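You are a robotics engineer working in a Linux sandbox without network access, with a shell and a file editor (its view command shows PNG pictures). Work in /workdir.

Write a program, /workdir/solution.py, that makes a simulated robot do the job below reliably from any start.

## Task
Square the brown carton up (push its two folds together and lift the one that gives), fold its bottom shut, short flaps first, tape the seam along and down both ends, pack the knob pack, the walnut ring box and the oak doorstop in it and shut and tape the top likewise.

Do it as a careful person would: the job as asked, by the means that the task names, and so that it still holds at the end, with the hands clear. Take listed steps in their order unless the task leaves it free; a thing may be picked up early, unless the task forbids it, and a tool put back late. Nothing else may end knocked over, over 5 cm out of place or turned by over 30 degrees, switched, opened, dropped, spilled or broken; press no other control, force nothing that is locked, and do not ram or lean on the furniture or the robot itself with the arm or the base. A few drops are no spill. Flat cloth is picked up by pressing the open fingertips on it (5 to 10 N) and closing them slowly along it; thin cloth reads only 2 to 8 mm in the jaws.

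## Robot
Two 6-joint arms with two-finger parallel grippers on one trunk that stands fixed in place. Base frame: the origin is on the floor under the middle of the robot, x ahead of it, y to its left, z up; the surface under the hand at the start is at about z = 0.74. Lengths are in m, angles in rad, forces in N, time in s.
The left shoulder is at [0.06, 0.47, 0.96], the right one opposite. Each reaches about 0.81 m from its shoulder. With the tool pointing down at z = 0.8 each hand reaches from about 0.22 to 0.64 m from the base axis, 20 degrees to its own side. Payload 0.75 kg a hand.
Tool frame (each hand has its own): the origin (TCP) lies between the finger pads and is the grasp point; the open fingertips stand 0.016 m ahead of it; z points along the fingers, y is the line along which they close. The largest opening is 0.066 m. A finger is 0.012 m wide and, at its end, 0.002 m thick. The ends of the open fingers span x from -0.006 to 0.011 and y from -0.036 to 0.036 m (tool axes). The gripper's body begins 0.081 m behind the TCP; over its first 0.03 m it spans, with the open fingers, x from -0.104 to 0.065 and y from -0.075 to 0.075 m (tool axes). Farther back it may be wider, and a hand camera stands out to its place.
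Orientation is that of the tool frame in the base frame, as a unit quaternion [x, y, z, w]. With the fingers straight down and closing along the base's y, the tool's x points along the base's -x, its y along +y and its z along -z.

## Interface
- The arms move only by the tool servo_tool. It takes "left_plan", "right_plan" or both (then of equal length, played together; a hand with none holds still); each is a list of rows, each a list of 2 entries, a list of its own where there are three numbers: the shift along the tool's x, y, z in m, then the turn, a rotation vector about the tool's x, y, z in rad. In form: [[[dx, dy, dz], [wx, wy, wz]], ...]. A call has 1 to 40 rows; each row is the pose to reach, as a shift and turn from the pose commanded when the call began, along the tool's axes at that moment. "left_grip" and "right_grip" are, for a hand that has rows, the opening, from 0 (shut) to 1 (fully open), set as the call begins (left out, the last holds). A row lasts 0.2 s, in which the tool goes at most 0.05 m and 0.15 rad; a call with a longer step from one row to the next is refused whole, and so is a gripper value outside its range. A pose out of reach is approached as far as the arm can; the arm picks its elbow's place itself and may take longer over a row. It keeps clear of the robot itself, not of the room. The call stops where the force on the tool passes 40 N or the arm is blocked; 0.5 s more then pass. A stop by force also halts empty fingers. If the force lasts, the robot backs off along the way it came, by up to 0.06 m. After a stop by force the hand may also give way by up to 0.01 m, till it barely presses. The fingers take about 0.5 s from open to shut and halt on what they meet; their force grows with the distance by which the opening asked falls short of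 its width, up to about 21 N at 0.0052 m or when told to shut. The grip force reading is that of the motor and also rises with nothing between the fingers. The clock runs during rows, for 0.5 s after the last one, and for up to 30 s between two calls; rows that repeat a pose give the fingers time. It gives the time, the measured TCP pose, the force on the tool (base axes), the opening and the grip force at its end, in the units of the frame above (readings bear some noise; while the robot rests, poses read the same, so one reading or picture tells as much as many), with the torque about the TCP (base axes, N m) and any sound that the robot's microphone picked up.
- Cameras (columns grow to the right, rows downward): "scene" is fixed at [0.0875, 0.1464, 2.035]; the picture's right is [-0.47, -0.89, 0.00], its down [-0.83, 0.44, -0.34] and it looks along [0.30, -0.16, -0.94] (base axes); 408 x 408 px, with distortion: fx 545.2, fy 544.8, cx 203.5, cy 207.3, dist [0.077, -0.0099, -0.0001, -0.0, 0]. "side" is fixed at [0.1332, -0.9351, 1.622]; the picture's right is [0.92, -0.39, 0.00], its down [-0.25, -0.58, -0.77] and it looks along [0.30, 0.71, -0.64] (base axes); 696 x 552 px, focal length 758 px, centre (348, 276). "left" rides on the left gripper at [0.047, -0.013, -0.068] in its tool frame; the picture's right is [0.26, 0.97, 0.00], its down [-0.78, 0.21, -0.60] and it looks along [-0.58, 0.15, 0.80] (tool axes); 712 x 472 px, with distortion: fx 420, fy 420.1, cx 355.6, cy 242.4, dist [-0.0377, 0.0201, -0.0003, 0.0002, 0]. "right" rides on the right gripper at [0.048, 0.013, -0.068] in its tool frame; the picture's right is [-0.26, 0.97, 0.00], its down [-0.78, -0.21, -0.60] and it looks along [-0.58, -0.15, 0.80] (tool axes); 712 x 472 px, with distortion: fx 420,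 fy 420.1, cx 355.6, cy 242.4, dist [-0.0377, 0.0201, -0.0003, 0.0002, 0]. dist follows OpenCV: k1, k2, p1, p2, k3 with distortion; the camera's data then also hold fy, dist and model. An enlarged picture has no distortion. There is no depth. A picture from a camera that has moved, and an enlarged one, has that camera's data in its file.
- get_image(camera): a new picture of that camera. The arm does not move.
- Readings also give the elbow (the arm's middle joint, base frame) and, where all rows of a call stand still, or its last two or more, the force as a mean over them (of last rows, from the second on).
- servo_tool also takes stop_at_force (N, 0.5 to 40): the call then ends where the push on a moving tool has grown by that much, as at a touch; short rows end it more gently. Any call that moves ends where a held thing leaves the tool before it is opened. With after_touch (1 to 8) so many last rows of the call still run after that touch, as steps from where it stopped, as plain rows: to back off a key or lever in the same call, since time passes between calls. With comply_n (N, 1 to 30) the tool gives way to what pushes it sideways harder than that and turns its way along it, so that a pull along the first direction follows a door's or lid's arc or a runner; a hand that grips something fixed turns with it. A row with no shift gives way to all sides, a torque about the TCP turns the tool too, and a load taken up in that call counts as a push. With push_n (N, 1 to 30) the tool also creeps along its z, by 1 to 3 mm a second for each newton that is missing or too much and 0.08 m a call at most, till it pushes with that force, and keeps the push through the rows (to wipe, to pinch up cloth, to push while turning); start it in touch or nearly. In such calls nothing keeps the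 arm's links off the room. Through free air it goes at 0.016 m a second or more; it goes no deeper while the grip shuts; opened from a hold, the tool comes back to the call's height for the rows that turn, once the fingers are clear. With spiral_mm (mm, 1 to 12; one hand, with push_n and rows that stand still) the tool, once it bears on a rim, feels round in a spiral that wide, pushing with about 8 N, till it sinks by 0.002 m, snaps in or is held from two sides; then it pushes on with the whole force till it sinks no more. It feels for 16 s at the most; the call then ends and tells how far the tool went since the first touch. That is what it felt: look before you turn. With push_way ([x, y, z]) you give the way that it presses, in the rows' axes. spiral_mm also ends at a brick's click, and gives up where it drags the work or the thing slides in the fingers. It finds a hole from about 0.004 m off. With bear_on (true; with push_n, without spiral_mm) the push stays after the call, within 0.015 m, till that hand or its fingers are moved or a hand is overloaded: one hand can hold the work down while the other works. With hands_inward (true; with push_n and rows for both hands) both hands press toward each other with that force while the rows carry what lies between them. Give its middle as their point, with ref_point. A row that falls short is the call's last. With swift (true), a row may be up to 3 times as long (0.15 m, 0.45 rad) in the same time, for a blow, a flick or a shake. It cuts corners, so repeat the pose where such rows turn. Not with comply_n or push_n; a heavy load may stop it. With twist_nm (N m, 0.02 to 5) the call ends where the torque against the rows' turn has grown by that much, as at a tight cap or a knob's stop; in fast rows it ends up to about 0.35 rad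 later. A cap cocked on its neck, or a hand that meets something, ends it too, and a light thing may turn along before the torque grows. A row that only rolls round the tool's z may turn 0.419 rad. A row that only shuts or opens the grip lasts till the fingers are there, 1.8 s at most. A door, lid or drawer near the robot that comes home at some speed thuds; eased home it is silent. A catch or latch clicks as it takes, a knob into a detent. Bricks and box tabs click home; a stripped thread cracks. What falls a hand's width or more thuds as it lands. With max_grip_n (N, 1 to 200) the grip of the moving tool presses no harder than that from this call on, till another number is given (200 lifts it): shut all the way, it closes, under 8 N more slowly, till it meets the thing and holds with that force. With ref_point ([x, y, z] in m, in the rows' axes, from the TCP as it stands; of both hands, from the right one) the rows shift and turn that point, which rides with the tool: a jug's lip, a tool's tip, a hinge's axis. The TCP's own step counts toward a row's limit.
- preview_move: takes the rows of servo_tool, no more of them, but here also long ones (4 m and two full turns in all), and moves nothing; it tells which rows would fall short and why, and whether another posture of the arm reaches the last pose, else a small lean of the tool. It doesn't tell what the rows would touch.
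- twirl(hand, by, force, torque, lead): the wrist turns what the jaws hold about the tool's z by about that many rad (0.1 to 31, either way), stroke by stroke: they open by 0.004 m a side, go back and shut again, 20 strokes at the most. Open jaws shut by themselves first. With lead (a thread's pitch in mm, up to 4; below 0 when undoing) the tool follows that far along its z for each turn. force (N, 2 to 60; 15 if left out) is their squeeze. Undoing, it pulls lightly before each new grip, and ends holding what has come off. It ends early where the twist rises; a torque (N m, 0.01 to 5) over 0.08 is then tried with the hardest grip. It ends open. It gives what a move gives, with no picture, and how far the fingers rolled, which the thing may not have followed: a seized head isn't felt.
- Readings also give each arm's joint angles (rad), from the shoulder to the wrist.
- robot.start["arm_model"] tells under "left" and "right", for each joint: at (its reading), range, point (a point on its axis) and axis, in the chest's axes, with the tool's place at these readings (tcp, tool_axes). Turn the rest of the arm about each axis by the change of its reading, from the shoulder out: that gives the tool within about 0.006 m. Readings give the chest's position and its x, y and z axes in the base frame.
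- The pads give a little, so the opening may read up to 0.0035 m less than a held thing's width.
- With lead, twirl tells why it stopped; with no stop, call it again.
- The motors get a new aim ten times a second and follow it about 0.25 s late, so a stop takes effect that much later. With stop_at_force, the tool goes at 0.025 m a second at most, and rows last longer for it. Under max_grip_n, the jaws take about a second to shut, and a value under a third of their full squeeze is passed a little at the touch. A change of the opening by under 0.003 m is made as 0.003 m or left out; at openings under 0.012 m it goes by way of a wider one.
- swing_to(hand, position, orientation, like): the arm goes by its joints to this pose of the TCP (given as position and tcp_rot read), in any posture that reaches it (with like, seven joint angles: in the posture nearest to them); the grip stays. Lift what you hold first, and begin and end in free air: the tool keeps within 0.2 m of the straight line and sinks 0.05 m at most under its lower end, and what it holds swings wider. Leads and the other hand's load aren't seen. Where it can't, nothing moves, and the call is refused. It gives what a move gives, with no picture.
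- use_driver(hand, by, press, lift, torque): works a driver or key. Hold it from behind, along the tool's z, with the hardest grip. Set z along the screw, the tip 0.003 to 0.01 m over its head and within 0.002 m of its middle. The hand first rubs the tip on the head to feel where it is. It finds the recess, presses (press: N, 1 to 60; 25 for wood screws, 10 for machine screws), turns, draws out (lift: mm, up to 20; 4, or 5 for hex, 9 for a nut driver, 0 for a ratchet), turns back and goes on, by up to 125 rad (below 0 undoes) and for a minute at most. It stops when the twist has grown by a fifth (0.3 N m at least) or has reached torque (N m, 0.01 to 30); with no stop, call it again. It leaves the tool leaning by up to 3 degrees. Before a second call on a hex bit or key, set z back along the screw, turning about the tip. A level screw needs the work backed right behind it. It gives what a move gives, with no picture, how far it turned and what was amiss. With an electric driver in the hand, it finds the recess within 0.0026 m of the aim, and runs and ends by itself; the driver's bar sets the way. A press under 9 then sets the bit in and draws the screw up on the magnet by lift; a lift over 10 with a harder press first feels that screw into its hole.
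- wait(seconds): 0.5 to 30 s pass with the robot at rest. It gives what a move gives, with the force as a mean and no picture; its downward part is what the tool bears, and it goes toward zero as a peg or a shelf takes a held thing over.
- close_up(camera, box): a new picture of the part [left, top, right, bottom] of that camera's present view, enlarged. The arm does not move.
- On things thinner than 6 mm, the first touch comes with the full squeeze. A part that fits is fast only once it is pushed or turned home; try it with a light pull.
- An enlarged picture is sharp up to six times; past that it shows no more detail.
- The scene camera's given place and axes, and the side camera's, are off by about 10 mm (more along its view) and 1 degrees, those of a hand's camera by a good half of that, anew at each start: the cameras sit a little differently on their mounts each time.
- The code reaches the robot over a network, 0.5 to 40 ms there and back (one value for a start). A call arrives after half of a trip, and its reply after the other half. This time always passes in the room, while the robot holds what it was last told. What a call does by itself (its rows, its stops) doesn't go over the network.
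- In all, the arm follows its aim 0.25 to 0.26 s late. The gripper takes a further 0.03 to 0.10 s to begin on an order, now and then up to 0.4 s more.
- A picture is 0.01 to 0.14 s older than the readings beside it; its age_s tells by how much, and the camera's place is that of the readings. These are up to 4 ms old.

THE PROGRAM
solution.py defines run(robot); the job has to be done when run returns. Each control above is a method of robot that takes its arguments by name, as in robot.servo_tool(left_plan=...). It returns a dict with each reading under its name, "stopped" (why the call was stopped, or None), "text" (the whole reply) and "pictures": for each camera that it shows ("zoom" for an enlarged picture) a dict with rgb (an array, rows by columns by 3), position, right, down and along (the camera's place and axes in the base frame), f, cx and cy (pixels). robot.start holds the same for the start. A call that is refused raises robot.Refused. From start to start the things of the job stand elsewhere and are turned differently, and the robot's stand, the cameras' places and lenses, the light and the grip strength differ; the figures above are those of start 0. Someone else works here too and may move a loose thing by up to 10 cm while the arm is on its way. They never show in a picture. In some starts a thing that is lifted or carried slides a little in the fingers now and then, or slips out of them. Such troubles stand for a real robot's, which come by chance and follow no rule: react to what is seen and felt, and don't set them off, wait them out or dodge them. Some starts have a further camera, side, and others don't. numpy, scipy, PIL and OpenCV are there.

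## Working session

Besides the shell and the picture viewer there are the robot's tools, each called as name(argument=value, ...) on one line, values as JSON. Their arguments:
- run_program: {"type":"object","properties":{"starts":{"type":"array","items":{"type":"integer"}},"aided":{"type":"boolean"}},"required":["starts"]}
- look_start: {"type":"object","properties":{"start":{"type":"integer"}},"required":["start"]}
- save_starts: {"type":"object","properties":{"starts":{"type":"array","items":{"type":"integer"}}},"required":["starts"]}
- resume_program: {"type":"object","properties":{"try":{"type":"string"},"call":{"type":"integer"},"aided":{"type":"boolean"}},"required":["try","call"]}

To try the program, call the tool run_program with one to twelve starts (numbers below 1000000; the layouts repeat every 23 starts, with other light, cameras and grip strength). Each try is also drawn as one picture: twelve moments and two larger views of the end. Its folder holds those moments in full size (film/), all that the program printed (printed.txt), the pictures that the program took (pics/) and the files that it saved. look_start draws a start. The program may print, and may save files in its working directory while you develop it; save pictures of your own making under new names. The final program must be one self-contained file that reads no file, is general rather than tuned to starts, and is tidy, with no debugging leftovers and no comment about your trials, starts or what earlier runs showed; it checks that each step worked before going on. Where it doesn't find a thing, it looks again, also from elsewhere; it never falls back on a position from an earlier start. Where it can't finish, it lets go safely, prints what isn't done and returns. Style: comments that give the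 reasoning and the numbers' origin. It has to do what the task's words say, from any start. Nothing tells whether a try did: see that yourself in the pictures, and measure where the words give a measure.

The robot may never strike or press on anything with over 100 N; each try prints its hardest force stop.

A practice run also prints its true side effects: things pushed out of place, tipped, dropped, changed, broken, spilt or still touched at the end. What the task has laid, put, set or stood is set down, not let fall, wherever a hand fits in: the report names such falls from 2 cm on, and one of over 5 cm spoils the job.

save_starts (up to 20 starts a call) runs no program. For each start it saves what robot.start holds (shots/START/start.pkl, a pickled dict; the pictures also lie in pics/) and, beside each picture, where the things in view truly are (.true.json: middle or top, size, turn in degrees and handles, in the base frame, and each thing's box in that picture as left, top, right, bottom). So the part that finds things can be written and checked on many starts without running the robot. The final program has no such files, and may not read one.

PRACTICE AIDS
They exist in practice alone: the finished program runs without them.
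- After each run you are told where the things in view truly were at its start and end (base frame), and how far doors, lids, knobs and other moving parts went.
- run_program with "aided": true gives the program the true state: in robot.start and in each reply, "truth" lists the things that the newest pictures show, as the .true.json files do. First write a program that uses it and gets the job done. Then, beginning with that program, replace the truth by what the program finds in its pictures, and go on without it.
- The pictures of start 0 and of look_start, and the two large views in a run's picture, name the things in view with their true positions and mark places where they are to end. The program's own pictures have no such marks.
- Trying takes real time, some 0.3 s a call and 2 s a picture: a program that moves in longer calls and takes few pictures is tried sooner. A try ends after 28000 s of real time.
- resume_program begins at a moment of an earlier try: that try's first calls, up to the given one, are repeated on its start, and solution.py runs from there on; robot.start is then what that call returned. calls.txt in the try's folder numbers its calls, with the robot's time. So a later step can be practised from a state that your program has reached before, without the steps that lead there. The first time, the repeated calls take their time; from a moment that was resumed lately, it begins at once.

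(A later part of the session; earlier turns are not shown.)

run_program(starts=[7,14,20,21,23,24,25,28,29,30,31,32], aided=true)

```text
start 7: the program ran to its end; ended at 1395 s after 732 calls; force stops 0; side effects: none; picture: runs/095_start7/film.png
truly, at the start (base frame, m): brown carton middle [0.39, -0.14, 0.742], turned -90.0 degrees; knob pack middle [0.458, 0.028, 0.756], turned 169.0 degrees; brown carton inside top [0.348, -0.14, 0.808], turned -90.0 degrees; walnut ring box middle [0.327, 0.149, 0.759], turned -8.0 degrees; oak doorstop middle [0.481, 0.117, 0.757], turned -165.0 degrees; brown carton left bottom flap middle [0.313, -0.11, 0.748], turned to 0.0 degrees (shut 90.0, open 0.0); brown carton front bottom flap middle [0.309, -0.14, 0.742], turned to 0.0 degrees (shut 90.0, open 0.0); brown carton left wall middle [0.39, -0.11, 0.748], turned to 2.0 degrees (shut 90.0, open 0.0); brown carton back bottom flap middle [0.309, -0.27, 0.75], turned to 0.0 degrees (shut 90.0, open 0.0); brown carton back wall middle [0.39, -0.27, 0.75], turned to 178.0 degrees (shut 90.0, open 0.0); brown carton right bottom flap middle [0.312, -0.3, 0.744], turned to -0.0 degrees (shut 90.0, open 0.0); brown carton right wall middle [0.39, -0.3, 0.744], turned to 2.0 degrees (shut 90.0, open 0.0); brown carton left top flap middle [0.467, -0.11, 0.748], turned to 0.0 degrees (shut 90.0, open 0.0); brown carton front top flap middle [0.471, -0.14, 0.742], turned to 0.0 degrees (shut 90.0, open 0.0); brown carton back top flap middle [0.471, -0.27, 0.75], turned to 0.0 degrees (shut 90.0, open 0.0); brown carton right top flap middle [0.467, -0.3, 0.744], turned to -0.0 degrees (shut 90.0, open 0.0)
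truly, at the end (base frame, m): brown carton middle [0.32, -0.096, 0.79], turned 143.0 degrees; knob pack middle [0.407, -0.07, 0.763], turned 54.0 degrees; brown carton inside top [0.36, -0.043, 0.748], turned 143.0 degrees; walnut ring box middle [0.375, -0.013, 0.763], turned 53.0 degrees; oak doorstop middle [0.314, -0.008, 0.764], turned -124.0 degrees; red tape gun middle [0.43, -0.512, 0.769], turned 10.0 degrees
truly, parts that move: brown carton left bottom flap turns from 90 (shut) to 0 (open) degrees: 0 at the start, -12.2 to 148.2 on the way, 89.7 at the end; brown carton front bottom flap turns from 90 (shut) to 0 (open) degrees: 0 at the start, -0.7 to 90.6 on the way, 90 at the end; brown carton left wall turns from 90 (shut) to 0 (open) degrees: 2 at the start, 2 to 135 on the way, 88.2 at the end; brown carton back bottom flap turns from 90 (shut) to 0 (open) degrees: 0 at the start, 0 to 90.4 on the way, 90 at the end; brown carton back wall turns from 90 (shut) to 0 (open) degrees: 178 at the start, 45 to 178 on the way, 91.8 at the end; brown carton right bottom flap turns from 90 (shut) to 0 (open) degrees: -0 at the start, -10.8 to 146.8 on the way, 89.7 at the end; brown carton right wall turns from 90 (shut) to 0 (open) degrees: 2 at the start, 2 to 135 on the way, 88.2 at the end; brown carton left top flap turns from 90 (shut) to 0 (open) degrees: 0 at the start, 0 to 145.4 on the way, 91.5 at the end

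start 14: the program ran to its end; ended at 1600 s after 866 calls; force stops 0; side effects: none; picture: runs/095_start14/film.png
truly, at the start (base frame, m): brown carton middle [0.424, -0.128, 0.742], turned -81.0 degrees; knob pack middle [0.612, 0.048, 0.756], turned -90.0 degrees; brown carton inside top [0.382, -0.135, 0.808], turned -81.0 degrees; walnut ring box middle [0.373, 0.04, 0.759], turned -61.0 degrees; oak doorstop middle [0.467, 0.191, 0.757], turned 178.0 degrees; brown carton back wall middle [0.444, -0.257, 0.75], turned to 178.0 degrees (shut 90.0, open 0.0); brown carton back bottom flap middle [0.363, -0.269, 0.75], turned to 0.0 degrees (shut 90.0, open 0.0); brown carton back top flap middle [0.524, -0.244, 0.75], turned to 0.0 degrees (shut 90.0, open 0.0); brown carton front bottom flap middle [0.343, -0.141, 0.742], turned to 0.0 degrees (shut 90.0, open 0.0); brown carton left wall middle [0.419, -0.099, 0.748], turned to 2.0 degrees (shut 90.0, open 0.0); brown carton left bottom flap middle [0.343, -0.11, 0.748], turned to 0.0 degrees (shut 90.0, open 0.0); brown carton front top flap middle [0.504, -0.116, 0.742], turned to 0.0 degrees (shut 90.0, open 0.0); brown carton left top flap middle [0.496, -0.087, 0.748], turned to 0.0 degrees (shut 90.0, open 0.0); red tape gun middle [0.498, -0.439, 0.769], turned 15.0 degrees; carton leaflet middle [0.819, -0.155, 0.873], turned -90.0 degrees
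truly, at the end (base frame, m): brown carton middle [0.323, -0.097, 0.79], turned 147.0 degrees; knob pack middle [0.399, -0.077, 0.763], turned -125.0 degrees; brown carton inside top [0.359, -0.041, 0.748], turned 147.0 degrees; walnut ring box middle [0.373, -0.01, 0.763], turned 148.0 degrees; oak doorstop middle [0.306, -0.011, 0.764], turned -123.0 degrees; red tape gun middle [0.497, -0.439, 0.769], turned 15.0 degrees
truly, parts that move: brown carton back wall turns from 90 (shut) to 0 (open) degrees: 178 at the start, 45 to 178 on the way, 92.8 at the end; brown carton back bottom flap turns from 90 (shut) to 0 (open) degrees: 0 at the start, -1.5 to 90.4 on the way, 90.1 at the end; brown carton back top flap turns from 90 (shut) to 0 (open) degrees: 0 at the start, -0.6 to 90.4 on the way, 90.4 at the end; brown carton front bottom flap turns from 90 (shut) to 0 (open) degrees: 0 at the start, -1.3 to 90.4 on the way, 90.1 at the end; brown carton left wall turns from 90 (shut) to 0 (open) degrees: 2 at the start, 2 to 135 on the way, 87.2 at the end; brown carton left bottom flap turns from 90 (shut) to 0 (open) degrees: 0 at the start, -11.1 to 147.4 on the way, 89.7 at the end; brown carton front top flap turns from 90 (shut) to 0 (open) degrees: 0 at the start, -0.4 to 90.4 on the way, 90.2 at the end; brown carton left top flap turns from 90 (shut) to 0 (open) degrees: 0 at the start, 0 to 145.3 on the way, 90.1 at the end

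start 20: the program ran to its end; ended at 1523 s after 774 calls; force stops 0; side effects: none; picture: runs/095_start20/film.png
truly, at the start (base frame, m): brown carton middle [0.44, -0.14, 0.742], turned -90.0 degrees; knob pack middle [0.612, -0.049, 0.756], turned 121.0 degrees; brown carton inside top [0.398, -0.14, 0.808], turned -90.0 degrees; walnut ring box middle [0.323, 0.123, 0.759], turned 63.0 degrees; oak doorstop middle [0.546, 0.146, 0.757], turned 141.0 degrees; brown carton left bottom flap middle [0.363, -0.11, 0.748], turned to 0.0 degrees (shut 90.0, open 0.0); brown carton front bottom flap middle [0.359, -0.14, 0.742], turned to 0.0 degrees (shut 90.0, open 0.0); brown carton back bottom flap middle [0.359, -0.27, 0.75], turned to 0.0 degrees (shut 90.0, open 0.0); brown carton right bottom flap middle [0.362, -0.3, 0.744], turned to -0.0 degrees (shut 90.0, open 0.0); brown carton left wall middle [0.44, -0.11, 0.748], turned to 2.0 degrees (shut 90.0, open 0.0); brown carton back wall middle [0.44, -0.27, 0.75], turned to 178.0 degrees (shut 90.0, open 0.0); brown carton right wall middle [0.44, -0.3, 0.744], turned to 2.0 degrees (shut 90.0, open 0.0); brown carton left top flap middle [0.517, -0.11, 0.748], turned to 0.0 degrees (shut 90.0, open 0.0); brown carton front top flap middle [0.521, -0.14, 0.742], turned to 0.0 degrees (shut 90.0, open 0.0); brown carton back top flap middle [0.521, -0.27, 0.75], turned to 0.0 degrees (shut 90.0, open 0.0); brown carton right top flap middle [0.517, -0.3, 0.744], turned to -0.0 degrees (shut 90.0, open 0.0)
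truly, at the end (base frame, m): brown carton middle [0.329, -0.096, 0.79], turned 147.0 degrees; knob pack middle [0.415, -0.061, 0.763], turned -123.0 degrees; brown carton inside top [0.365, -0.04, 0.748], turned 147.0 degrees; walnut ring box middle [0.341, -0.067, 0.764], turned 58.0 degrees; oak doorstop middle [0.309, -0.009, 0.764], turned -122.0 degrees; red tape gun middle [0.483, -0.513, 0.769], turned 10.0 degrees
truly, parts that move: brown carton left bottom flap turns from 90 (shut) to 0 (open) degrees: 0 at the start, -12.9 to 147.6 on the way, 89.7 at the end; brown carton front bottom flap turns from 90 (shut) to 0 (open) degrees: 0 at the start, 0 to 90.4 on the way, 90 at the end; brown carton back bottom flap turns from 90 (shut) to 0 (open) degrees: 0 at the start, 0 to 90.3 on the way, 90 at the end; brown carton right bottom flap turns from 90 (shut) to 0 (open) degrees: -0 at the start, -11 to 147.5 on the way, 89.7 at the end; brown carton left wall turns from 90 (shut) to 0 (open) degrees: 2 at the start, 2 to 135 on the way, 87.6 at the end; brown carton back wall turns from 90 (shut) to 0 (open) degrees: 178 at the start, 45 to 178 on the way, 92.4 at the end; brown carton right wall turns from 90 (shut) to 0 (open) degrees: 2 at the start, 2 to 135 on the way, 87.6 at the end; brown carton left top flap turns from 90 (shut) to 0 (open) degrees: 0 at the start, 0 to 145.4 on the way, 90.5 at the end

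start 21: the program ran to its end; ended at 578 s after 316 calls; force stops 0; side effects: none; picture: runs/095_start21/film.png
truly, at the start (base frame, m): brown carton middle [0.357, -0.199, 0.742], turned -110.0 degrees; knob pack middle [0.377, -0.025, 0.756], turned 15.0 degrees; brown carton inside top [0.318, -0.185, 0.808], turned -110.0 degrees; walnut ring box middle [0.316, 0.088, 0.759], turned -55.0 degrees; oak doorstop middle [0.505, 0.026, 0.757], turned -110.0 degrees; brown carton back wall middle [0.312, -0.321, 0.75], turned to 178.0 degrees (shut 90.0, open 0.0); brown carton left wall middle [0.368, -0.171, 0.748], turned to 2.0 degrees (shut 90.0, open 0.0); brown carton back bottom flap middle [0.236, -0.293, 0.75], turned to 0.0 degrees (shut 90.0, open 0.0); brown carton back top flap middle [0.388, -0.35, 0.75], turned to 0.0 degrees (shut 90.0, open 0.0); brown carton right wall middle [0.301, -0.35, 0.744], turned to 2.0 degrees (shut 90.0, open 0.0); brown carton left bottom flap middle [0.295, -0.144, 0.748], turned to 0.0 degrees (shut 90.0, open 0.0); brown carton front bottom flap middle [0.281, -0.171, 0.742], turned to 0.0 degrees (shut 90.0, open 0.0); brown carton left top flap middle [0.44, -0.198, 0.748], turned to 0.0 degrees (shut 90.0, open 0.0); brown carton front top flap middle [0.434, -0.228, 0.742], turned to 0.0 degrees (shut 90.0, open 0.0); brown carton right bottom flap middle [0.229, -0.322, 0.744], turned to -0.0 degrees (shut 90.0, open 0.0); brown carton right top flap middle [0.374, -0.376, 0.744], turned to -0.0 degrees (shut 90.0, open 0.0)
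truly, at the end (base frame, m): knob pack middle [0.552, -0.348, 0.756], turned 61.0 degrees; brown carton inside top [0.341, -0.086, 0.808], turned -93.0 degrees; walnut ring box middle [0.564, 0.107, 0.759], turned 120.0 degrees; oak doorstop middle [0.55, -0.444, 0.757], turned 149.0 degrees; red tape gun middle [0.424, -0.553, 0.769], turned 12.0 degrees
truly, parts that move: brown carton back wall turns from 90 (shut) to 0 (open) degrees: 178 at the start, 178 to 178 on the way, 178 at the end; brown carton left wall turns from 90 (shut) to 0 (open) degrees: 2 at the start, 2 to 2 on the way, 2 at the end; brown carton back bottom flap turns from 90 (shut) to 0 (open) degrees: 0 at the start, 0 to 0 on the way, 0 at the end; brown carton back top flap turns from 90 (shut) to 0 (open) degrees: 0 at the start, 0 to 0 on the way, 0 at the end; brown carton right wall turns from 90 (shut) to 0 (open) degrees: 2 at the start, 2 to 2 on the way, 2 at the end; brown carton left bottom flap turns from 90 (shut) to 0 (open) degrees: 0 at the start, 0 to 0 on the way, -0 at the end; brown carton front bottom flap turns from 90 (shut) to 0 (open) degrees: 0 at the start, 0 to 0.4 on the way, 0.4 at the end; brown carton left top flap turns from 90 (shut) to 0 (open) degrees: 0 at the start, 0 to 0 on the way, 0 at the end

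start 23: the program ran to its end; ended at 768 s after 438 calls; force stops 0; side effects: none; picture: runs/095_start23/film.png
truly, at the start (base frame, m): brown carton middle [0.391, -0.112, 0.742], turned -2.0 degrees; knob pack middle [0.325, 0.195, 0.756], turned -173.0 degrees; brown carton inside top [0.39, -0.154, 0.808], turned -2.0 degrees; walnut ring box middle [0.596, 0.178, 0.759], turned -127.0 degrees; oak doorstop middle [0.393, 0.102, 0.757], turned 30.0 degrees; brown carton left bottom flap middle [0.359, -0.188, 0.748], turned to 0.0 degrees (shut 90.0, open 0.0); brown carton front bottom flap middle [0.388, -0.193, 0.742], turned to 0.0 degrees (shut 90.0, open 0.0); brown carton left wall middle [0.361, -0.111, 0.748], turned to 2.0 degrees (shut 90.0, open 0.0); brown carton back bottom flap middle [0.518, -0.197, 0.75], turned to 0.0 degrees (shut 90.0, open 0.0); brown carton back wall middle [0.521, -0.116, 0.75], turned to 178.0 degrees (shut 90.0, open 0.0); brown carton left top flap middle [0.364, -0.033, 0.748], turned to 0.0 degrees (shut 90.0, open 0.0); brown carton front top flap middle [0.394, -0.03, 0.742], turned to 0.0 degrees (shut 90.0, open 0.0); brown carton back top flap middle [0.524, -0.035, 0.75], turned to 0.0 degrees (shut 90.0, open 0.0); red tape gun middle [0.455, -0.46, 0.769], turned 14.0 degrees; carton leaflet middle [0.754, -0.148, 0.873], turned -90.0 degrees
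truly, at the end (base frame, m): brown carton middle [0.255, -0.162, 0.854], turned -40.0 degrees; knob pack middle [0.495, 0.21, 0.756], turned 179.0 degrees; brown carton inside top [0.298, -0.111, 0.896], turned -40.0 degrees; walnut ring box middle [0.596, 0.178, 0.759], turned -127.0 degrees; oak doorstop middle [0.592, -0.351, 0.757], turned -61.0 degrees; red tape gun middle [0.455, -0.46, 0.769], turned 14.0 degrees
truly, parts that move: brown carton left bottom flap turns from 90 (shut) to 0 (open) degrees: 0 at the start, -12.4 to 148 on the way, 89.3 at the end; brown carton front bottom flap turns from 90 (shut) to 0 (open) degrees: 0 at the start, 0 to 73.8 on the way, 39.4 at the end; brown carton left wall turns from 90 (shut) to 0 (open) degrees: 2 at the start, 2 to 135 on the way, 87 at the end; brown carton back bottom flap turns from 90 (shut) to 0 (open) degrees: 0 at the start, 0 to 26.1 on the way, 7.6 at the end; brown carton back wall turns from 90 (shut) to 0 (open) degrees: 178 at the start, 45 to 178 on the way, 93 at the end; brown carton left top flap turns from 90 (shut) to 0 (open) degrees: 0 at the start, 0 to 0.5 on the way, 0.2 at the end; brown carton front top flap turns from 90 (shut) to 0 (open) degrees: 0 at the start, -1 to 4.6 on the way, 1.4 at the end; brown carton back top flap turns from 90 (shut) to 0 (open) degrees: 0 at the start, -1.7 to 2.3 on the way, 0.3 at the end

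start 24: the program ran to its end; ended at 1505 s after 805 calls; force stops 0; side effects: none; picture: runs/095_start24/film.png
truly, at the start (base frame, m): brown carton middle [0.457, -0.094, 0.742], turned -110.0 degrees; knob pack middle [0.571, 0.137, 0.756], turned 24.0 degrees; brown carton inside top [0.417, -0.079, 0.808], turned -110.0 degrees; walnut ring box middle [0.362, 0.078, 0.759], turned 71.0 degrees; oak doorstop middle [0.395, 0.205, 0.757], turned -154.0 degrees; brown carton left bottom flap middle [0.394, -0.039, 0.748], turned to 0.0 degrees (shut 90.0, open 0.0); brown carton back bottom flap middle [0.335, -0.187, 0.75], turned to 0.0 degrees (shut 90.0, open 0.0); brown carton front bottom flap middle [0.38, -0.066, 0.742], turned to 0.0 degrees (shut 90.0, open 0.0); brown carton right bottom flap middle [0.329, -0.217, 0.744], turned to -0.0 degrees (shut 90.0, open 0.0); brown carton left wall middle [0.467, -0.066, 0.748], turned to 2.0 degrees (shut 90.0, open 0.0); brown carton back wall middle [0.412, -0.216, 0.75], turned to 178.0 degrees (shut 90.0, open 0.0); brown carton right wall middle [0.401, -0.244, 0.744], turned to 2.0 degrees (shut 90.0, open 0.0); brown carton left top flap middle [0.54, -0.092, 0.748], turned to 0.0 degrees (shut 90.0, open 0.0); brown carton back top flap middle [0.488, -0.244, 0.75], turned to 0.0 degrees (shut 90.0, open 0.0); brown carton front top flap middle [0.533, -0.122, 0.742], turned to 0.0 degrees (shut 90.0, open 0.0); brown carton right top flap middle [0.474, -0.271, 0.744], turned to -0.0 degrees (shut 90.0, open 0.0)
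truly, at the end (base frame, m): brown carton middle [0.321, -0.089, 0.79], turned 143.0 degrees; knob pack middle [0.41, -0.061, 0.763], turned -125.0 degrees; brown carton inside top [0.361, -0.035, 0.748], turned 143.0 degrees; walnut ring box middle [0.377, -0.008, 0.763], turned 53.0 degrees; oak doorstop middle [0.315, -0.004, 0.764], turned -123.0 degrees; red tape gun middle [0.425, -0.418, 0.769], turned 13.0 degrees
truly, parts that move: brown carton left bottom flap turns from 90 (shut) to 0 (open) degrees: 0 at the start, -9.7 to 147.2 on the way, 89.7 at the end; brown carton back bottom flap turns from 90 (shut) to 0 (open) degrees: 0 at the start, 0 to 90.4 on the way, 90 at the end; brown carton front bottom flap turns from 90 (shut) to 0 (open) degrees: 0 at the start, 0 to 90.9 on the way, 90 at the end; brown carton right bottom flap turns from 90 (shut) to 0 (open) degrees: -0 at the start, -11.8 to 147.9 on the way, 89.7 at the end; brown carton left wall turns from 90 (shut) to 0 (open) degrees: 2 at the start, 2 to 135 on the way, 89.5 at the end; brown carton back wall turns from 90 (shut) to 0 (open) degrees: 178 at the start, 45 to 178 on the way, 90.5 at the end; brown carton right wall turns from 90 (shut) to 0 (open) degrees: 2 at the start, 2 to 135 on the way, 89.5 at the end; brown carton left top flap turns from 90 (shut) to 0 (open) degrees: 0 at the start, 0 to 145.3 on the way, 93.3 at the end

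start 25: the program ran to its end; ended at 1400 s after 751 calls; force stops 0; side effects: none; picture: runs/095_start25/film.png
truly, at the start (base frame, m): knob pack middle [0.533, 0.064, 0.756], turned 8.0 degrees; brown carton inside top [0.31, -0.087, 0.808], turned -94.0 degrees; walnut ring box middle [0.395, 0.084, 0.759], turned -30.0 degrees; oak doorstop middle [0.358, 0.196, 0.757], turned 122.0 degrees; brown carton back wall middle [0.343, -0.219, 0.75], turned to 178.0 degrees (shut 90.0, open 0.0); brown carton back top flap middle [0.424, -0.225, 0.75], turned to 0.0 degrees (shut 90.0, open 0.0); brown carton back bottom flap middle [0.261, -0.214, 0.75], turned to 0.0 degrees (shut 90.0, open 0.0); brown carton front top flap middle [0.433, -0.096, 0.742], turned to 0.0 degrees (shut 90.0, open 0.0); brown carton left wall middle [0.354, -0.06, 0.748], turned to 2.0 degrees (shut 90.0, open 0.0); brown carton left top flap middle [0.431, -0.065, 0.748], turned to 0.0 degrees (shut 90.0, open 0.0); brown carton front bottom flap middle [0.271, -0.084, 0.742], turned to 0.0 degrees (shut 90.0, open 0.0); brown carton left bottom flap middle [0.277, -0.054, 0.748], turned to 0.0 degrees (shut 90.0, open 0.0); red tape gun middle [0.414, -0.452, 0.769], turned 17.0 degrees; carton leaflet middle [0.709, -0.167, 0.873], turned -90.0 degrees; drawer leaflet middle [0.711, 0.3, 0.873], turned 90.0 degrees
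truly, at the end (base frame, m): brown carton middle [0.321, -0.101, 0.79], turned 142.0 degrees; knob pack middle [0.399, -0.09, 0.763], turned -128.0 degrees; brown carton inside top [0.363, -0.048, 0.748], turned 142.0 degrees; walnut ring box middle [0.378, -0.021, 0.763], turned -128.0 degrees; oak doorstop middle [0.316, -0.02, 0.764], turned -127.0 degrees; red tape gun middle [0.412, -0.45, 0.769], turned 17.0 degrees
truly, parts that move: brown carton back wall turns from 90 (shut) to 0 (open) degrees: 178 at the start, 45 to 178 on the way, 92.4 at the end; brown carton back top flap turns from 90 (shut) to 0 (open) degrees: 0 at the start, -1 to 90.4 on the way, 90.4 at the end; brown carton back bottom flap turns from 90 (shut) to 0 (open) degrees: 0 at the start, 0 to 90.4 on the way, 90 at the end; brown carton front top flap turns from 90 (shut) to 0 (open) degrees: 0 at the start, -1.1 to 90.4 on the way, 90.2 at the end; brown carton left wall turns from 90 (shut) to 0 (open) degrees: 2 at the start, 2 to 135 on the way, 87.6 at the end; brown carton left top flap turns from 90 (shut) to 0 (open) degrees: 0 at the start, 0 to 145.5 on the way, 90.5 at the end; brown carton front bottom flap turns from 90 (shut) to 0 (open) degrees: 0 at the start, 0 to 90.4 on the way, 90 at the end; brown carton left bottom flap turns from 90 (shut) to 0 (open) degrees: 0 at the start, -10.5 to 147.8 on the way, 89.7 at the end

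start 28: the program ran to its end; ended at 1299 s after 670 calls; force stops 0; side effects: none; picture: runs/095_start28/film.png
truly, at the start (base frame, m): brown carton middle [0.408, -0.118, 0.742], turned -118.0 degrees; knob pack middle [0.563, 0.187, 0.756], turned -176.0 degrees; brown carton inside top [0.371, -0.098, 0.808], turned -118.0 degrees; walnut ring box middle [0.391, 0.209, 0.759], turned -65.0 degrees; oak doorstop middle [0.446, 0.09, 0.757], turned 39.0 degrees; brown carton left bottom flap middle [0.354, -0.055, 0.748], turned to 0.0 degrees (shut 90.0, open 0.0); brown carton front bottom flap middle [0.336, -0.08, 0.742], turned to 0.0 degrees (shut 90.0, open 0.0); brown carton back bottom flap middle [0.274, -0.194, 0.75], turned to 0.0 degrees (shut 90.0, open 0.0); brown carton left wall middle [0.422, -0.092, 0.748], turned to 2.0 degrees (shut 90.0, open 0.0); brown carton right bottom flap middle [0.264, -0.222, 0.744], turned to -0.0 degrees (shut 90.0, open 0.0); brown carton back wall middle [0.346, -0.232, 0.75], turned to 178.0 degrees (shut 90.0, open 0.0); brown carton right wall middle [0.331, -0.259, 0.744], turned to 2.0 degrees (shut 90.0, open 0.0); brown carton left top flap middle [0.49, -0.129, 0.748], turned to 0.0 degrees (shut 90.0, open 0.0); brown carton front top flap middle [0.479, -0.157, 0.742], turned to 0.0 degrees (shut 90.0, open 0.0); brown carton back top flap middle [0.417, -0.271, 0.75], turned to 0.0 degrees (shut 90.0, open 0.0); brown carton right top flap middle [0.4, -0.296, 0.744], turned to -0.0 degrees (shut 90.0, open 0.0)
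truly, at the end (base frame, m): brown carton middle [0.335, -0.103, 0.854], turned -33.0 degrees; knob pack middle [0.608, 0.196, 0.756], turned -167.0 degrees; brown carton inside top [0.371, -0.047, 0.896], turned -33.0 degrees; walnut ring box middle [0.59, -0.22, 0.759], turned 150.0 degrees; oak doorstop middle [0.574, -0.323, 0.757], turned 120.0 degrees; red tape gun middle [0.422, -0.411, 0.769], turned 13.0 degrees
truly, parts that move: brown carton left bottom flap turns from 90 (shut) to 0 (open) degrees: 0 at the start, -12.4 to 146 on the way, 90.9 at the end; brown carton front bottom flap turns from 90 (shut) to 0 (open) degrees: 0 at the start, 0 to 90.7 on the way, 90.3 at the end; brown carton back bottom flap turns from 90 (shut) to 0 (open) degrees: 0 at the start, 0 to 90.6 on the way, 90.5 at the end; brown carton left wall turns from 90 (shut) to 0 (open) degrees: 2 at the start, 2 to 135 on the way, 87.9 at the end; brown carton right bottom flap turns from 90 (shut) to 0 (open) degrees: -0 at the start, -12 to 148.2 on the way, 91.6 at the end; brown carton back wall turns from 90 (shut) to 0 (open) degrees: 178 at the start, 45 to 178 on the way, 92.1 at the end; brown carton right wall turns from 90 (shut) to 0 (open) degrees: 2 at the start, 2 to 135 on the way, 87.9 at the end; brown carton left top flap turns from 90 (shut) to 0 (open) degrees: 0 at the start, 0 to 0 on the way, 0 at the end

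start 29: the program ran to its end; ended at 1403 s after 720 calls; force stops 0; side effects: none; picture: runs/095_start29/film.png
truly, at the start (base frame, m): brown carton middle [0.321, -0.143, 0.742], turned -101.0 degrees; knob pack middle [0.517, -0.065, 0.756], turned -52.0 degrees; brown carton inside top [0.28, -0.135, 0.808], turned -101.0 degrees; walnut ring box middle [0.358, 0.026, 0.759], turned 142.0 degrees; oak doorstop middle [0.488, 0.101, 0.757], turned -169.0 degrees; brown carton back top flap middle [0.376, -0.286, 0.75], turned to 0.0 degrees (shut 90.0, open 0.0); brown carton back wall middle [0.297, -0.271, 0.75], turned to 178.0 degrees (shut 90.0, open 0.0); red tape gun middle [0.415, -0.544, 0.769], turned 15.0 degrees; brown carton front top flap middle [0.401, -0.159, 0.742], turned to 0.0 degrees (shut 90.0, open 0.0); brown carton left wall middle [0.327, -0.114, 0.748], turned to 2.0 degrees (shut 90.0, open 0.0); brown carton left bottom flap middle [0.251, -0.099, 0.748], turned to 0.0 degrees (shut 90.0, open 0.0); carton leaflet middle [0.706, -0.254, 0.873], turned -90.0 degrees; brown carton left top flap middle [0.403, -0.128, 0.748], turned to 0.0 degrees (shut 90.0, open 0.0); brown carton back bottom flap middle [0.217, -0.255, 0.75], turned to 0.0 degrees (shut 90.0, open 0.0); brown carton front bottom flap middle [0.241, -0.128, 0.742], turned to 0.0 degrees (shut 90.0, open 0.0); drawer leaflet middle [0.711, 0.2, 0.873], turned 90.0 degrees
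truly, at the end (base frame, m): brown carton middle [0.323, -0.093, 0.79], turned 143.0 degrees; knob pack middle [0.413, -0.064, 0.763], turned -123.0 degrees; brown carton inside top [0.363, -0.04, 0.748], turned 143.0 degrees; walnut ring box middle [0.378, -0.011, 0.763], turned -37.0 degrees; oak doorstop middle [0.323, -0.001, 0.764], turned 51.0 degrees; red tape gun middle [0.41, -0.543, 0.769], turned 15.0 degrees
truly, parts that move: brown carton back top flap turns from 90 (shut) to 0 (open) degrees: 0 at the start, 0 to 90.4 on the way, 90.4 at the end; brown carton back wall turns from 90 (shut) to 0 (open) degrees: 178 at the start, 45 to 178 on the way, 91.9 at the end; brown carton front top flap turns from 90 (shut) to 0 (open) degrees: 0 at the start, -1.8 to 90.5 on the way, 90.2 at the end; brown carton left wall turns from 90 (shut) to 0 (open) degrees: 2 at the start, 2 to 135 on the way, 88.1 at the end; brown carton left bottom flap turns from 90 (shut) to 0 (open) degrees: 0 at the start, -12.2 to 147.7 on the way, 89.7 at the end; brown carton left top flap turns from 90 (shut) to 0 (open) degrees: 0 at the start, 0 to 145.1 on the way, 90.2 at the end; brown carton back bottom flap turns from 90 (shut) to 0 (open) degrees: 0 at the start, 0 to 90.6 on the way, 90 at the end; brown carton front bottom flap turns from 90 (shut) to 0 (open) degrees: 0 at the start, 0 to 90.5 on the way, 90 at the end

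start 30: the program ran to its end; ended at 1476 s after 785 calls; force stops 0; side effects: none; picture: runs/095_start30/film.png
truly, at the start (base frame, m): brown carton middle [0.39, -0.14, 0.742], turned -90.0 degrees; knob pack middle [0.458, 0.028, 0.756], turned 169.0 degrees; brown carton inside top [0.348, -0.14, 0.808], turned -90.0 degrees; walnut ring box middle [0.327, 0.149, 0.759], turned -8.0 degrees; oak doorstop middle [0.481, 0.117, 0.757], turned -165.0 degrees; brown carton back bottom flap middle [0.309, -0.27, 0.75], turned to 0.0 degrees (shut 90.0, open 0.0); brown carton back wall middle [0.39, -0.27, 0.75], turned to 178.0 degrees (shut 90.0, open 0.0); brown carton back top flap middle [0.471, -0.27, 0.75], turned to 0.0 degrees (shut 90.0, open 0.0); brown carton front bottom flap middle [0.309, -0.14, 0.742], turned to 0.0 degrees (shut 90.0, open 0.0); brown carton left bottom flap middle [0.313, -0.11, 0.748], turned to 0.0 degrees (shut 90.0, open 0.0); brown carton left wall middle [0.39, -0.11, 0.748], turned to 2.0 degrees (shut 90.0, open 0.0); brown carton front top flap middle [0.471, -0.14, 0.742], turned to 0.0 degrees (shut 90.0, open 0.0); brown carton left top flap middle [0.467, -0.11, 0.748], turned to 0.0 degrees (shut 90.0, open 0.0); red tape gun middle [0.434, -0.511, 0.769], turned 10.0 degrees; carton leaflet middle [0.719, -0.205, 0.873], turned -90.0 degrees
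truly, at the end (base frame, m): brown carton middle [0.324, -0.1, 0.79], turned 144.0 degrees; knob pack middle [0.413, -0.07, 0.763], turned -123.0 degrees; brown carton inside top [0.363, -0.045, 0.748], turned 144.0 degrees; walnut ring box middle [0.376, -0.015, 0.763], turned 54.0 degrees; oak doorstop middle [0.309, -0.014, 0.764], turned -123.0 degrees; red tape gun middle [0.428, -0.51, 0.769], turned 10.0 degrees
truly, parts that move: brown carton back bottom flap turns from 90 (shut) to 0 (open) degrees: 0 at the start, -0.4 to 90.4 on the way, 90 at the end; brown carton back wall turns from 90 (shut) to 0 (open) degrees: 178 at the start, 45 to 178 on the way, 92.6 at the end; brown carton back top flap turns from 90 (shut) to 0 (open) degrees: 0 at the start, -0.1 to 90.4 on the way, 90.4 at the end; brown carton front bottom flap turns from 90 (shut) to 0 (open) degrees: 0 at the start, -0.2 to 90.4 on the way, 90 at the end; brown carton left bottom flap turns from 90 (shut) to 0 (open) degrees: 0 at the start, -12.1 to 148.4 on the way, 89.7 at the end; brown carton left wall turns from 90 (shut) to 0 (open) degrees: 2 at the start, 2 to 135 on the way, 87.4 at the end; brown carton front top flap turns from 90 (shut) to 0 (open) degrees: 0 at the start, -0.5 to 90.4 on the way, 90.2 at the end; brown carton left top flap turns from 90 (shut) to 0 (open) degrees: 0 at the start, 0 to 145.3 on the way, 90.3 at the end

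start 31: the program ran to its end; ended at 1347 s after 674 calls; force stops 0; side effects: none; picture: runs/095_start31/film.png
truly, at the start (base frame, m): brown carton middle [0.353, -0.218, 0.742], turned -78.0 degrees; knob pack middle [0.548, -0.03, 0.756], turned -77.0 degrees; brown carton inside top [0.312, -0.227, 0.808], turned -78.0 degrees; walnut ring box middle [0.552, 0.093, 0.759], turned -135.0 degrees; oak doorstop middle [0.367, 0.046, 0.757], turned 115.0 degrees; brown carton back top flap middle [0.461, -0.328, 0.75], turned to 0.0 degrees (shut 90.0, open 0.0); brown carton back wall middle [0.381, -0.345, 0.75], turned to 178.0 degrees (shut 90.0, open 0.0); red tape gun middle [0.426, -0.504, 0.769], turned 10.0 degrees; brown carton back bottom flap middle [0.302, -0.363, 0.75], turned to 0.0 degrees (shut 90.0, open 0.0); brown carton front top flap middle [0.433, -0.201, 0.742], turned to 0.0 degrees (shut 90.0, open 0.0); brown carton left top flap middle [0.423, -0.172, 0.748], turned to 0.0 degrees (shut 90.0, open 0.0); carton leaflet middle [0.704, -0.263, 0.873], turned -89.0 degrees; brown carton left wall middle [0.347, -0.189, 0.748], turned to 2.0 degrees (shut 90.0, open 0.0); brown carton front bottom flap middle [0.274, -0.236, 0.742], turned to 0.0 degrees (shut 90.0, open 0.0); brown carton left bottom flap middle [0.271, -0.206, 0.748], turned to 0.0 degrees (shut 90.0, open 0.0); drawer leaflet middle [0.711, 0.2, 0.873], turned 90.0 degrees
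truly, at the end (base frame, m): brown carton middle [0.323, -0.1, 0.79], turned 143.0 degrees; knob pack middle [0.411, -0.068, 0.763], turned -124.0 degrees; brown carton inside top [0.364, -0.047, 0.748], turned 143.0 degrees; walnut ring box middle [0.339, -0.065, 0.764], turned 143.0 degrees; oak doorstop middle [0.321, -0.01, 0.764], turned 51.0 degrees; red tape gun middle [0.426, -0.506, 0.769], turned 10.0 degrees
truly, parts that move: brown carton back top flap turns from 90 (shut) to 0 (open) degrees: 0 at the start, -0.6 to 90.4 on the way, 90.4 at the end; brown carton back wall turns from 90 (shut) to 0 (open) degrees: 178 at the start, 45 to 178 on the way, 92.8 at the end; brown carton back bottom flap turns from 90 (shut) to 0 (open) degrees: 0 at the start, 0 to 90.4 on the way, 90 at the end; brown carton front top flap turns from 90 (shut) to 0 (open) degrees: 0 at the start, -1.1 to 90.5 on the way, 90.2 at the end; brown carton left top flap turns from 90 (shut) to 0 (open) degrees: 0 at the start, 0 to 145.3 on the way, 90.3 at the end; brown carton left wall turns from 90 (shut) to 0 (open) degrees: 2 at the start, 2 to 135 on the way, 87.2 at the end; brown carton front bottom flap turns from 90 (shut) to 0 (open) degrees: 0 at the start, 0 to 90.4 on the way, 90 at the end; brown carton left bottom flap turns from 90 (shut) to 0 (open) degrees: 0 at the start, -11 to 147.4 on the way, 89.7 at the end

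start 32: the program ran to its end; ended at 732 s after 424 calls; force stops 0; side effects: none; picture: runs/095_start32/film.png
truly, at the start (base frame, m): brown carton middle [0.473, -0.233, 0.742], turned -128.0 degrees; knob pack middle [0.423, -0.036, 0.756], turned 14.0 degrees; brown carton inside top [0.44, -0.207, 0.808], turned -128.0 degrees; walnut ring box middle [0.398, 0.048, 0.759], turned -91.0 degrees; oak doorstop middle [0.503, 0.094, 0.757], turned 129.0 degrees; brown carton back wall middle [0.394, -0.336, 0.75], turned to 178.0 degrees (shut 90.0, open 0.0); brown carton right wall middle [0.375, -0.36, 0.744], turned to 2.0 degrees (shut 90.0, open 0.0); brown carton back top flap middle [0.458, -0.386, 0.75], turned to 0.0 degrees (shut 90.0, open 0.0); brown carton back bottom flap middle [0.329, -0.286, 0.75], turned to 0.0 degrees (shut 90.0, open 0.0); brown carton right top flap middle [0.437, -0.407, 0.744], turned to -0.0 degrees (shut 90.0, open 0.0); brown carton right bottom flap middle [0.314, -0.312, 0.744], turned to -0.0 degrees (shut 90.0, open 0.0); brown carton front top flap middle [0.538, -0.283, 0.742], turned to 0.0 degrees (shut 90.0, open 0.0); red tape gun middle [0.475, -0.539, 0.769], turned 11.0 degrees; brown carton left wall middle [0.492, -0.209, 0.748], turned to 2.0 degrees (shut 90.0, open 0.0); brown carton front bottom flap middle [0.409, -0.183, 0.742], turned to 0.0 degrees (shut 90.0, open 0.0); brown carton left top flap middle [0.553, -0.257, 0.748], turned to 0.0 degrees (shut 90.0, open 0.0)
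truly, at the end (base frame, m): brown carton middle [0.307, -0.067, 0.854], turned -39.0 degrees; knob pack middle [0.585, -0.401, 0.756], turned -60.0 degrees; brown carton inside top [0.349, -0.015, 0.896], turned -39.0 degrees; walnut ring box middle [0.589, -0.297, 0.759], turned 120.0 degrees; oak doorstop middle [0.503, 0.094, 0.757], turned 129.0 degrees; red tape gun middle [0.473, -0.583, 0.769], turned 14.0 degrees
truly, parts that move: brown carton back wall turns from 90 (shut) to 0 (open) degrees: 178 at the start, 45 to 178 on the way, 91.1 at the end; brown carton right wall turns from 90 (shut) to 0 (open) degrees: 2 at the start, 2 to 135 on the way, 88.9 at the end; brown carton back top flap turns from 90 (shut) to 0 (open) degrees: 0 at the start, -1 to 4 on the way, 1.7 at the end; brown carton back bottom flap turns from 90 (shut) to 0 (open) degrees: 0 at the start, 0 to 90.4 on the way, 51.3 at the end; brown carton right top flap turns from 90 (shut) to 0 (open) degrees: -0 at the start, -0 to -0 on the way, -0 at the end; brown carton right bottom flap turns from 90 (shut) to 0 (open) degrees: -0 at the start, -10 to 147.4 on the way, 89.2 at the end; brown carton front top flap turns from 90 (shut) to 0 (open) degrees: 0 at the start, -0.6 to 4 on the way, -0.6 at the end; brown carton left wall turns from 90 (shut) to 0 (open) degrees: 2 at the start, 2 to 135 on the way, 88.9 at the end
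```

```bash
cd /workdir; ls runs | tail -15; cat dev/lg.sh; dev/lg.sh 12 "FAIL|STOP|SOUND|NOT DONE|tape [01]|Error|line " 12
```

```text
094_start27
094_start28
094_start7
095_start14
095_start20
095_start21
095_start23
095_start24
095_start25
095_start28
095_start29
095_start30
095_start31
095_start32
095_start7
#!/bin/bash
# lg.sh n [pattern]: key lines of the logs of the last n runs
cd /workdir/runs; for d in $(ls | sort -n | tail -${1:-1}); do echo "## $d $(grep '^==' $d/log.txt | tr -d '=' | tr '\n' ' ')"; grep -E "${2:-FAIL|STOP|SOUND|NOT DONE|tape |Error|line }" $d/log.txt | cut -c1-150 | head -${3:-14}; done
## 095_start14  cal 53  survey 92  square 171  stand 197  bottom 368  over 432  knob 641  doorstop 674  ring 709  top 865 
345 FAIL shut>tidy_gun>put_gun_back>settle>follow : the right arm does not reach [ 0.503 -0.428  1.055]
368 tape 1.00 [40. 60.]
455 FAIL set_aside>pick>close_in>plan>choose : there is no room for the knob pack
486 FAIL set_aside>pick>close_in>plan>choose : there is no room for the knob pack
556 FAIL set_aside>pick>close_in>plan>choose : there is no room for the knob pack
865 tape 1.00 [70. 70.]
## 095_start20  cal 52  survey 94  square 200  stand 224  bottom 372  over 431  knob 479  doorstop 556  ring 604  top 773 
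372 tape 1.00 [35. 40.]
495 STOP stopped in row 7 (left hand): the held thing left the tool; the commanded pose is now the measured one
495 FAIL set_aside>pick : stopped in row 7 (left hand): the held thing left the tool; the commanded pose is now the measured o
502 FAIL set_aside>pick>close_in>plan>choose : there is no room for the walnut ring box
773 tape 1.00 [70. 70.]
## 095_start21  cal 52  survey 93 
218 FAIL square_up>square : the fold did not give
265 FAIL square_up>square : the fold did not give
312 FAIL square_up>square : the fold did not give
NOT DONE square
## 095_start23  cal 54  survey 102  square 225  stand 252 
337 FAIL shut>fold_long_flaps : the long flaps do not lie flat
390 FAIL shut>fold_long_flaps : the long flaps do not lie flat
434 FAIL shut>fold_long_flaps : the long flaps do not lie flat
NOT DONE bottom
## 095_start24  cal 54  survey 101  square 252  stand 276  bottom 446  over 478  knob 528  doorstop 562  ring 633  top 804 
446 tape 1.00 [40. 40.]
574 STOP stopped in row 6 (right hand): the held thing left the tool; the commanded pose is now the measured one
574 FAIL pack>pick : stopped in row 6 (right hand): the held thing left the tool; the commanded pose is now the measured 
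593 STOP stopped in row 7 (right hand): the held thing left the tool; the commanded pose is now the measured one
593 FAIL pack>pick : stopped in row 7 (right hand): the held thing left the tool; the commanded pose is now the measured 
804 tape 1.00 [70. 40.]
## 095_start25  cal 56  survey 102  square 255  stand 280  bottom 434  over 470  knob 522  doorstop 558  ring 589  top 750 
434 tape 1.00 [60. 60.]
750 tape 1.00 [70. 70.]
## 095_start28  cal 51  survey 93  square 284  stand 308 
183 FAIL set_aside>set_down>grip : row 1 (row 1: the arm can't take that pose from this posture; short by 0.0 m and 0.052 rad)
450 tape 1.00 [55. 10.]
450 FAIL shut>check_tape : the tape does not run all along the seam and down both ends
568 tape 1.00 [55. 10.]
568 FAIL shut>check_tape : the tape does not run all along the seam and down both ends
668 tape 1.00 [55. 10.]
668 FAIL shut>check_tape : the tape does not run all along the seam and down both ends
NOT DONE bottom
## 095_start29  cal 48  survey 97  square 220  stand 245  bottom 401  over 432  knob 483  doorstop 518  ring 550  top 719 
401 tape 1.00 [35. 60.]
719 tape 1.00 [70. 45.]
## 095_start30  cal 55  survey 105  square 236  stand 262  bottom 410  over 442  knob 545  doorstop 585  ring 621  top 784 
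410 tape 1.00 [40. 60.]
465 FAIL set_aside>pick>close_in>plan>choose : there is no room for the knob pack
784 tape 1.00 [70. 40.]
## 095_start31  cal 53  survey 94  square 196  stand 222  bottom 379  over 413  knob 459  doorstop 487  ring 517  top 673 
379 tape 1.00 [40. 60.]
673 tape 1.00 [70. 70.]
## 095_start32  cal 46  survey 96  square 224  stand 249 
331 STOP stopped in row 10 (right hand): the held thing left the tool; the commanded pose is now the measured one
331 FAIL shut>take_gun>settle : stopped in row 10 (right hand): the held thing left the tool; the commanded pose is now the measured
338 FAIL let_go let_go>put_gun_back>see_gun>check_gun the tape gun is not in the hand
392 FAIL shut>take_gun>close_in>approach>postures_for : the work is out of reach
420 FAIL shut>take_gun>close_in>approach>postures_for : the work is out of reach
NOT DONE bottom
## 095_start7  cal 48  survey 91  square 216  stand 241  bottom 403  over 434  knob 502  doorstop 543  ring 569  top 731 
403 tape 1.00 [55. 40.]
731 tape 1.00 [70. 70.]
```

```bash
cd /workdir; wc src/*.py; cat src/z_job.py; cat dev/full.py
```

```text
   449   2652  21204 src/a_core.py
   168   1111   9091 src/b_view.py
   137    819   7830 src/c_cal.py
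   132    863   6433 src/d_things.py
   111    751   6140 src/e_look.py
   230   1539  13324 src/f_items.py
   157   1066   9484 src/g_square.py
   182   1034   9641 src/h_flip.py
    98    619   5300 src/i_flaps.py
   243   1711  13546 src/j_tape.py
    72    399   3533 src/k_pack.py
    66    245   2333 src/z_job.py
  2045  12809 107859 total


# ----------------------------------------------------------------------------------------- the job

class Job(Packer):
    """Runs the steps, and after any trouble gets the hands clear so that the step can begin anew."""

    def let_go(self):
        for arm in self.arms:
            arm.busy = False
            if arm.width < 0.012:   # nothing that is carried is this thin
                arm.load = []
        pinching = [arm for arm in self.arms if 0.0005 < arm.width < 0.012]
        if pinching:
            self.grip(pinching, 0.033)
        clear = self.carton.top + 0.06
        for arm in self.arms:
            back = shift(z=0.01) @ arm.goal @ shift(z=-0.025)
            low = arm.outline(arm.posture)[:, 2].min()
            if low < clear:
                with suppress(Failed):      # at the end of its reach the arm gets clear by parking
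                    self.move({arm: [back, shift(z=clear - low) @ back]}, step=0.015)
        self.park()
        for arm in self.arms:
            if arm.load:
                arm.put_back()

    def succeeds(self, step, *arguments):
        try:
            step(*arguments)
            return True
        except (Failed, self.robot.Refused) as trouble:
            print(f"Trouble: {trouble}")
        for _ in range(3):
            with suppress(Failed, self.robot.Refused):
                self.let_go()
                break
        return False

    def steps(self):
        yield "measuring the robot", self.calibrate
        yield "finding the things", self.survey
        yield "squaring the carton up", self.square_up
        yield "standing it bottom up", self.stand_up
        yield "shutting and taping the bottom", self.shut
        yield "turning it over", self.turn_over
        for item in self.items:
            yield f"packing the {item.name}", partial(self.pack, item)
        yield "shutting and taping the top", self.shut

    def square_up(self):
        self.drag()
        self.square()

    def debug(self, *a):
        pass


def run(robot):
    job = Job(robot)
    steps = list(job.steps())
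    for done, (_, step) in enumerate(steps):
        if not any(job.succeeds(step) for _ in range(4)):
            print("Not done:", "; ".join(name for name, _ in steps[done:]))
            return
    print("The carton is packed, shut and taped.")
@guarded
def run(robot):
    global QUIET; QUIET=False
    flow(begin(robot),tries=3)
```

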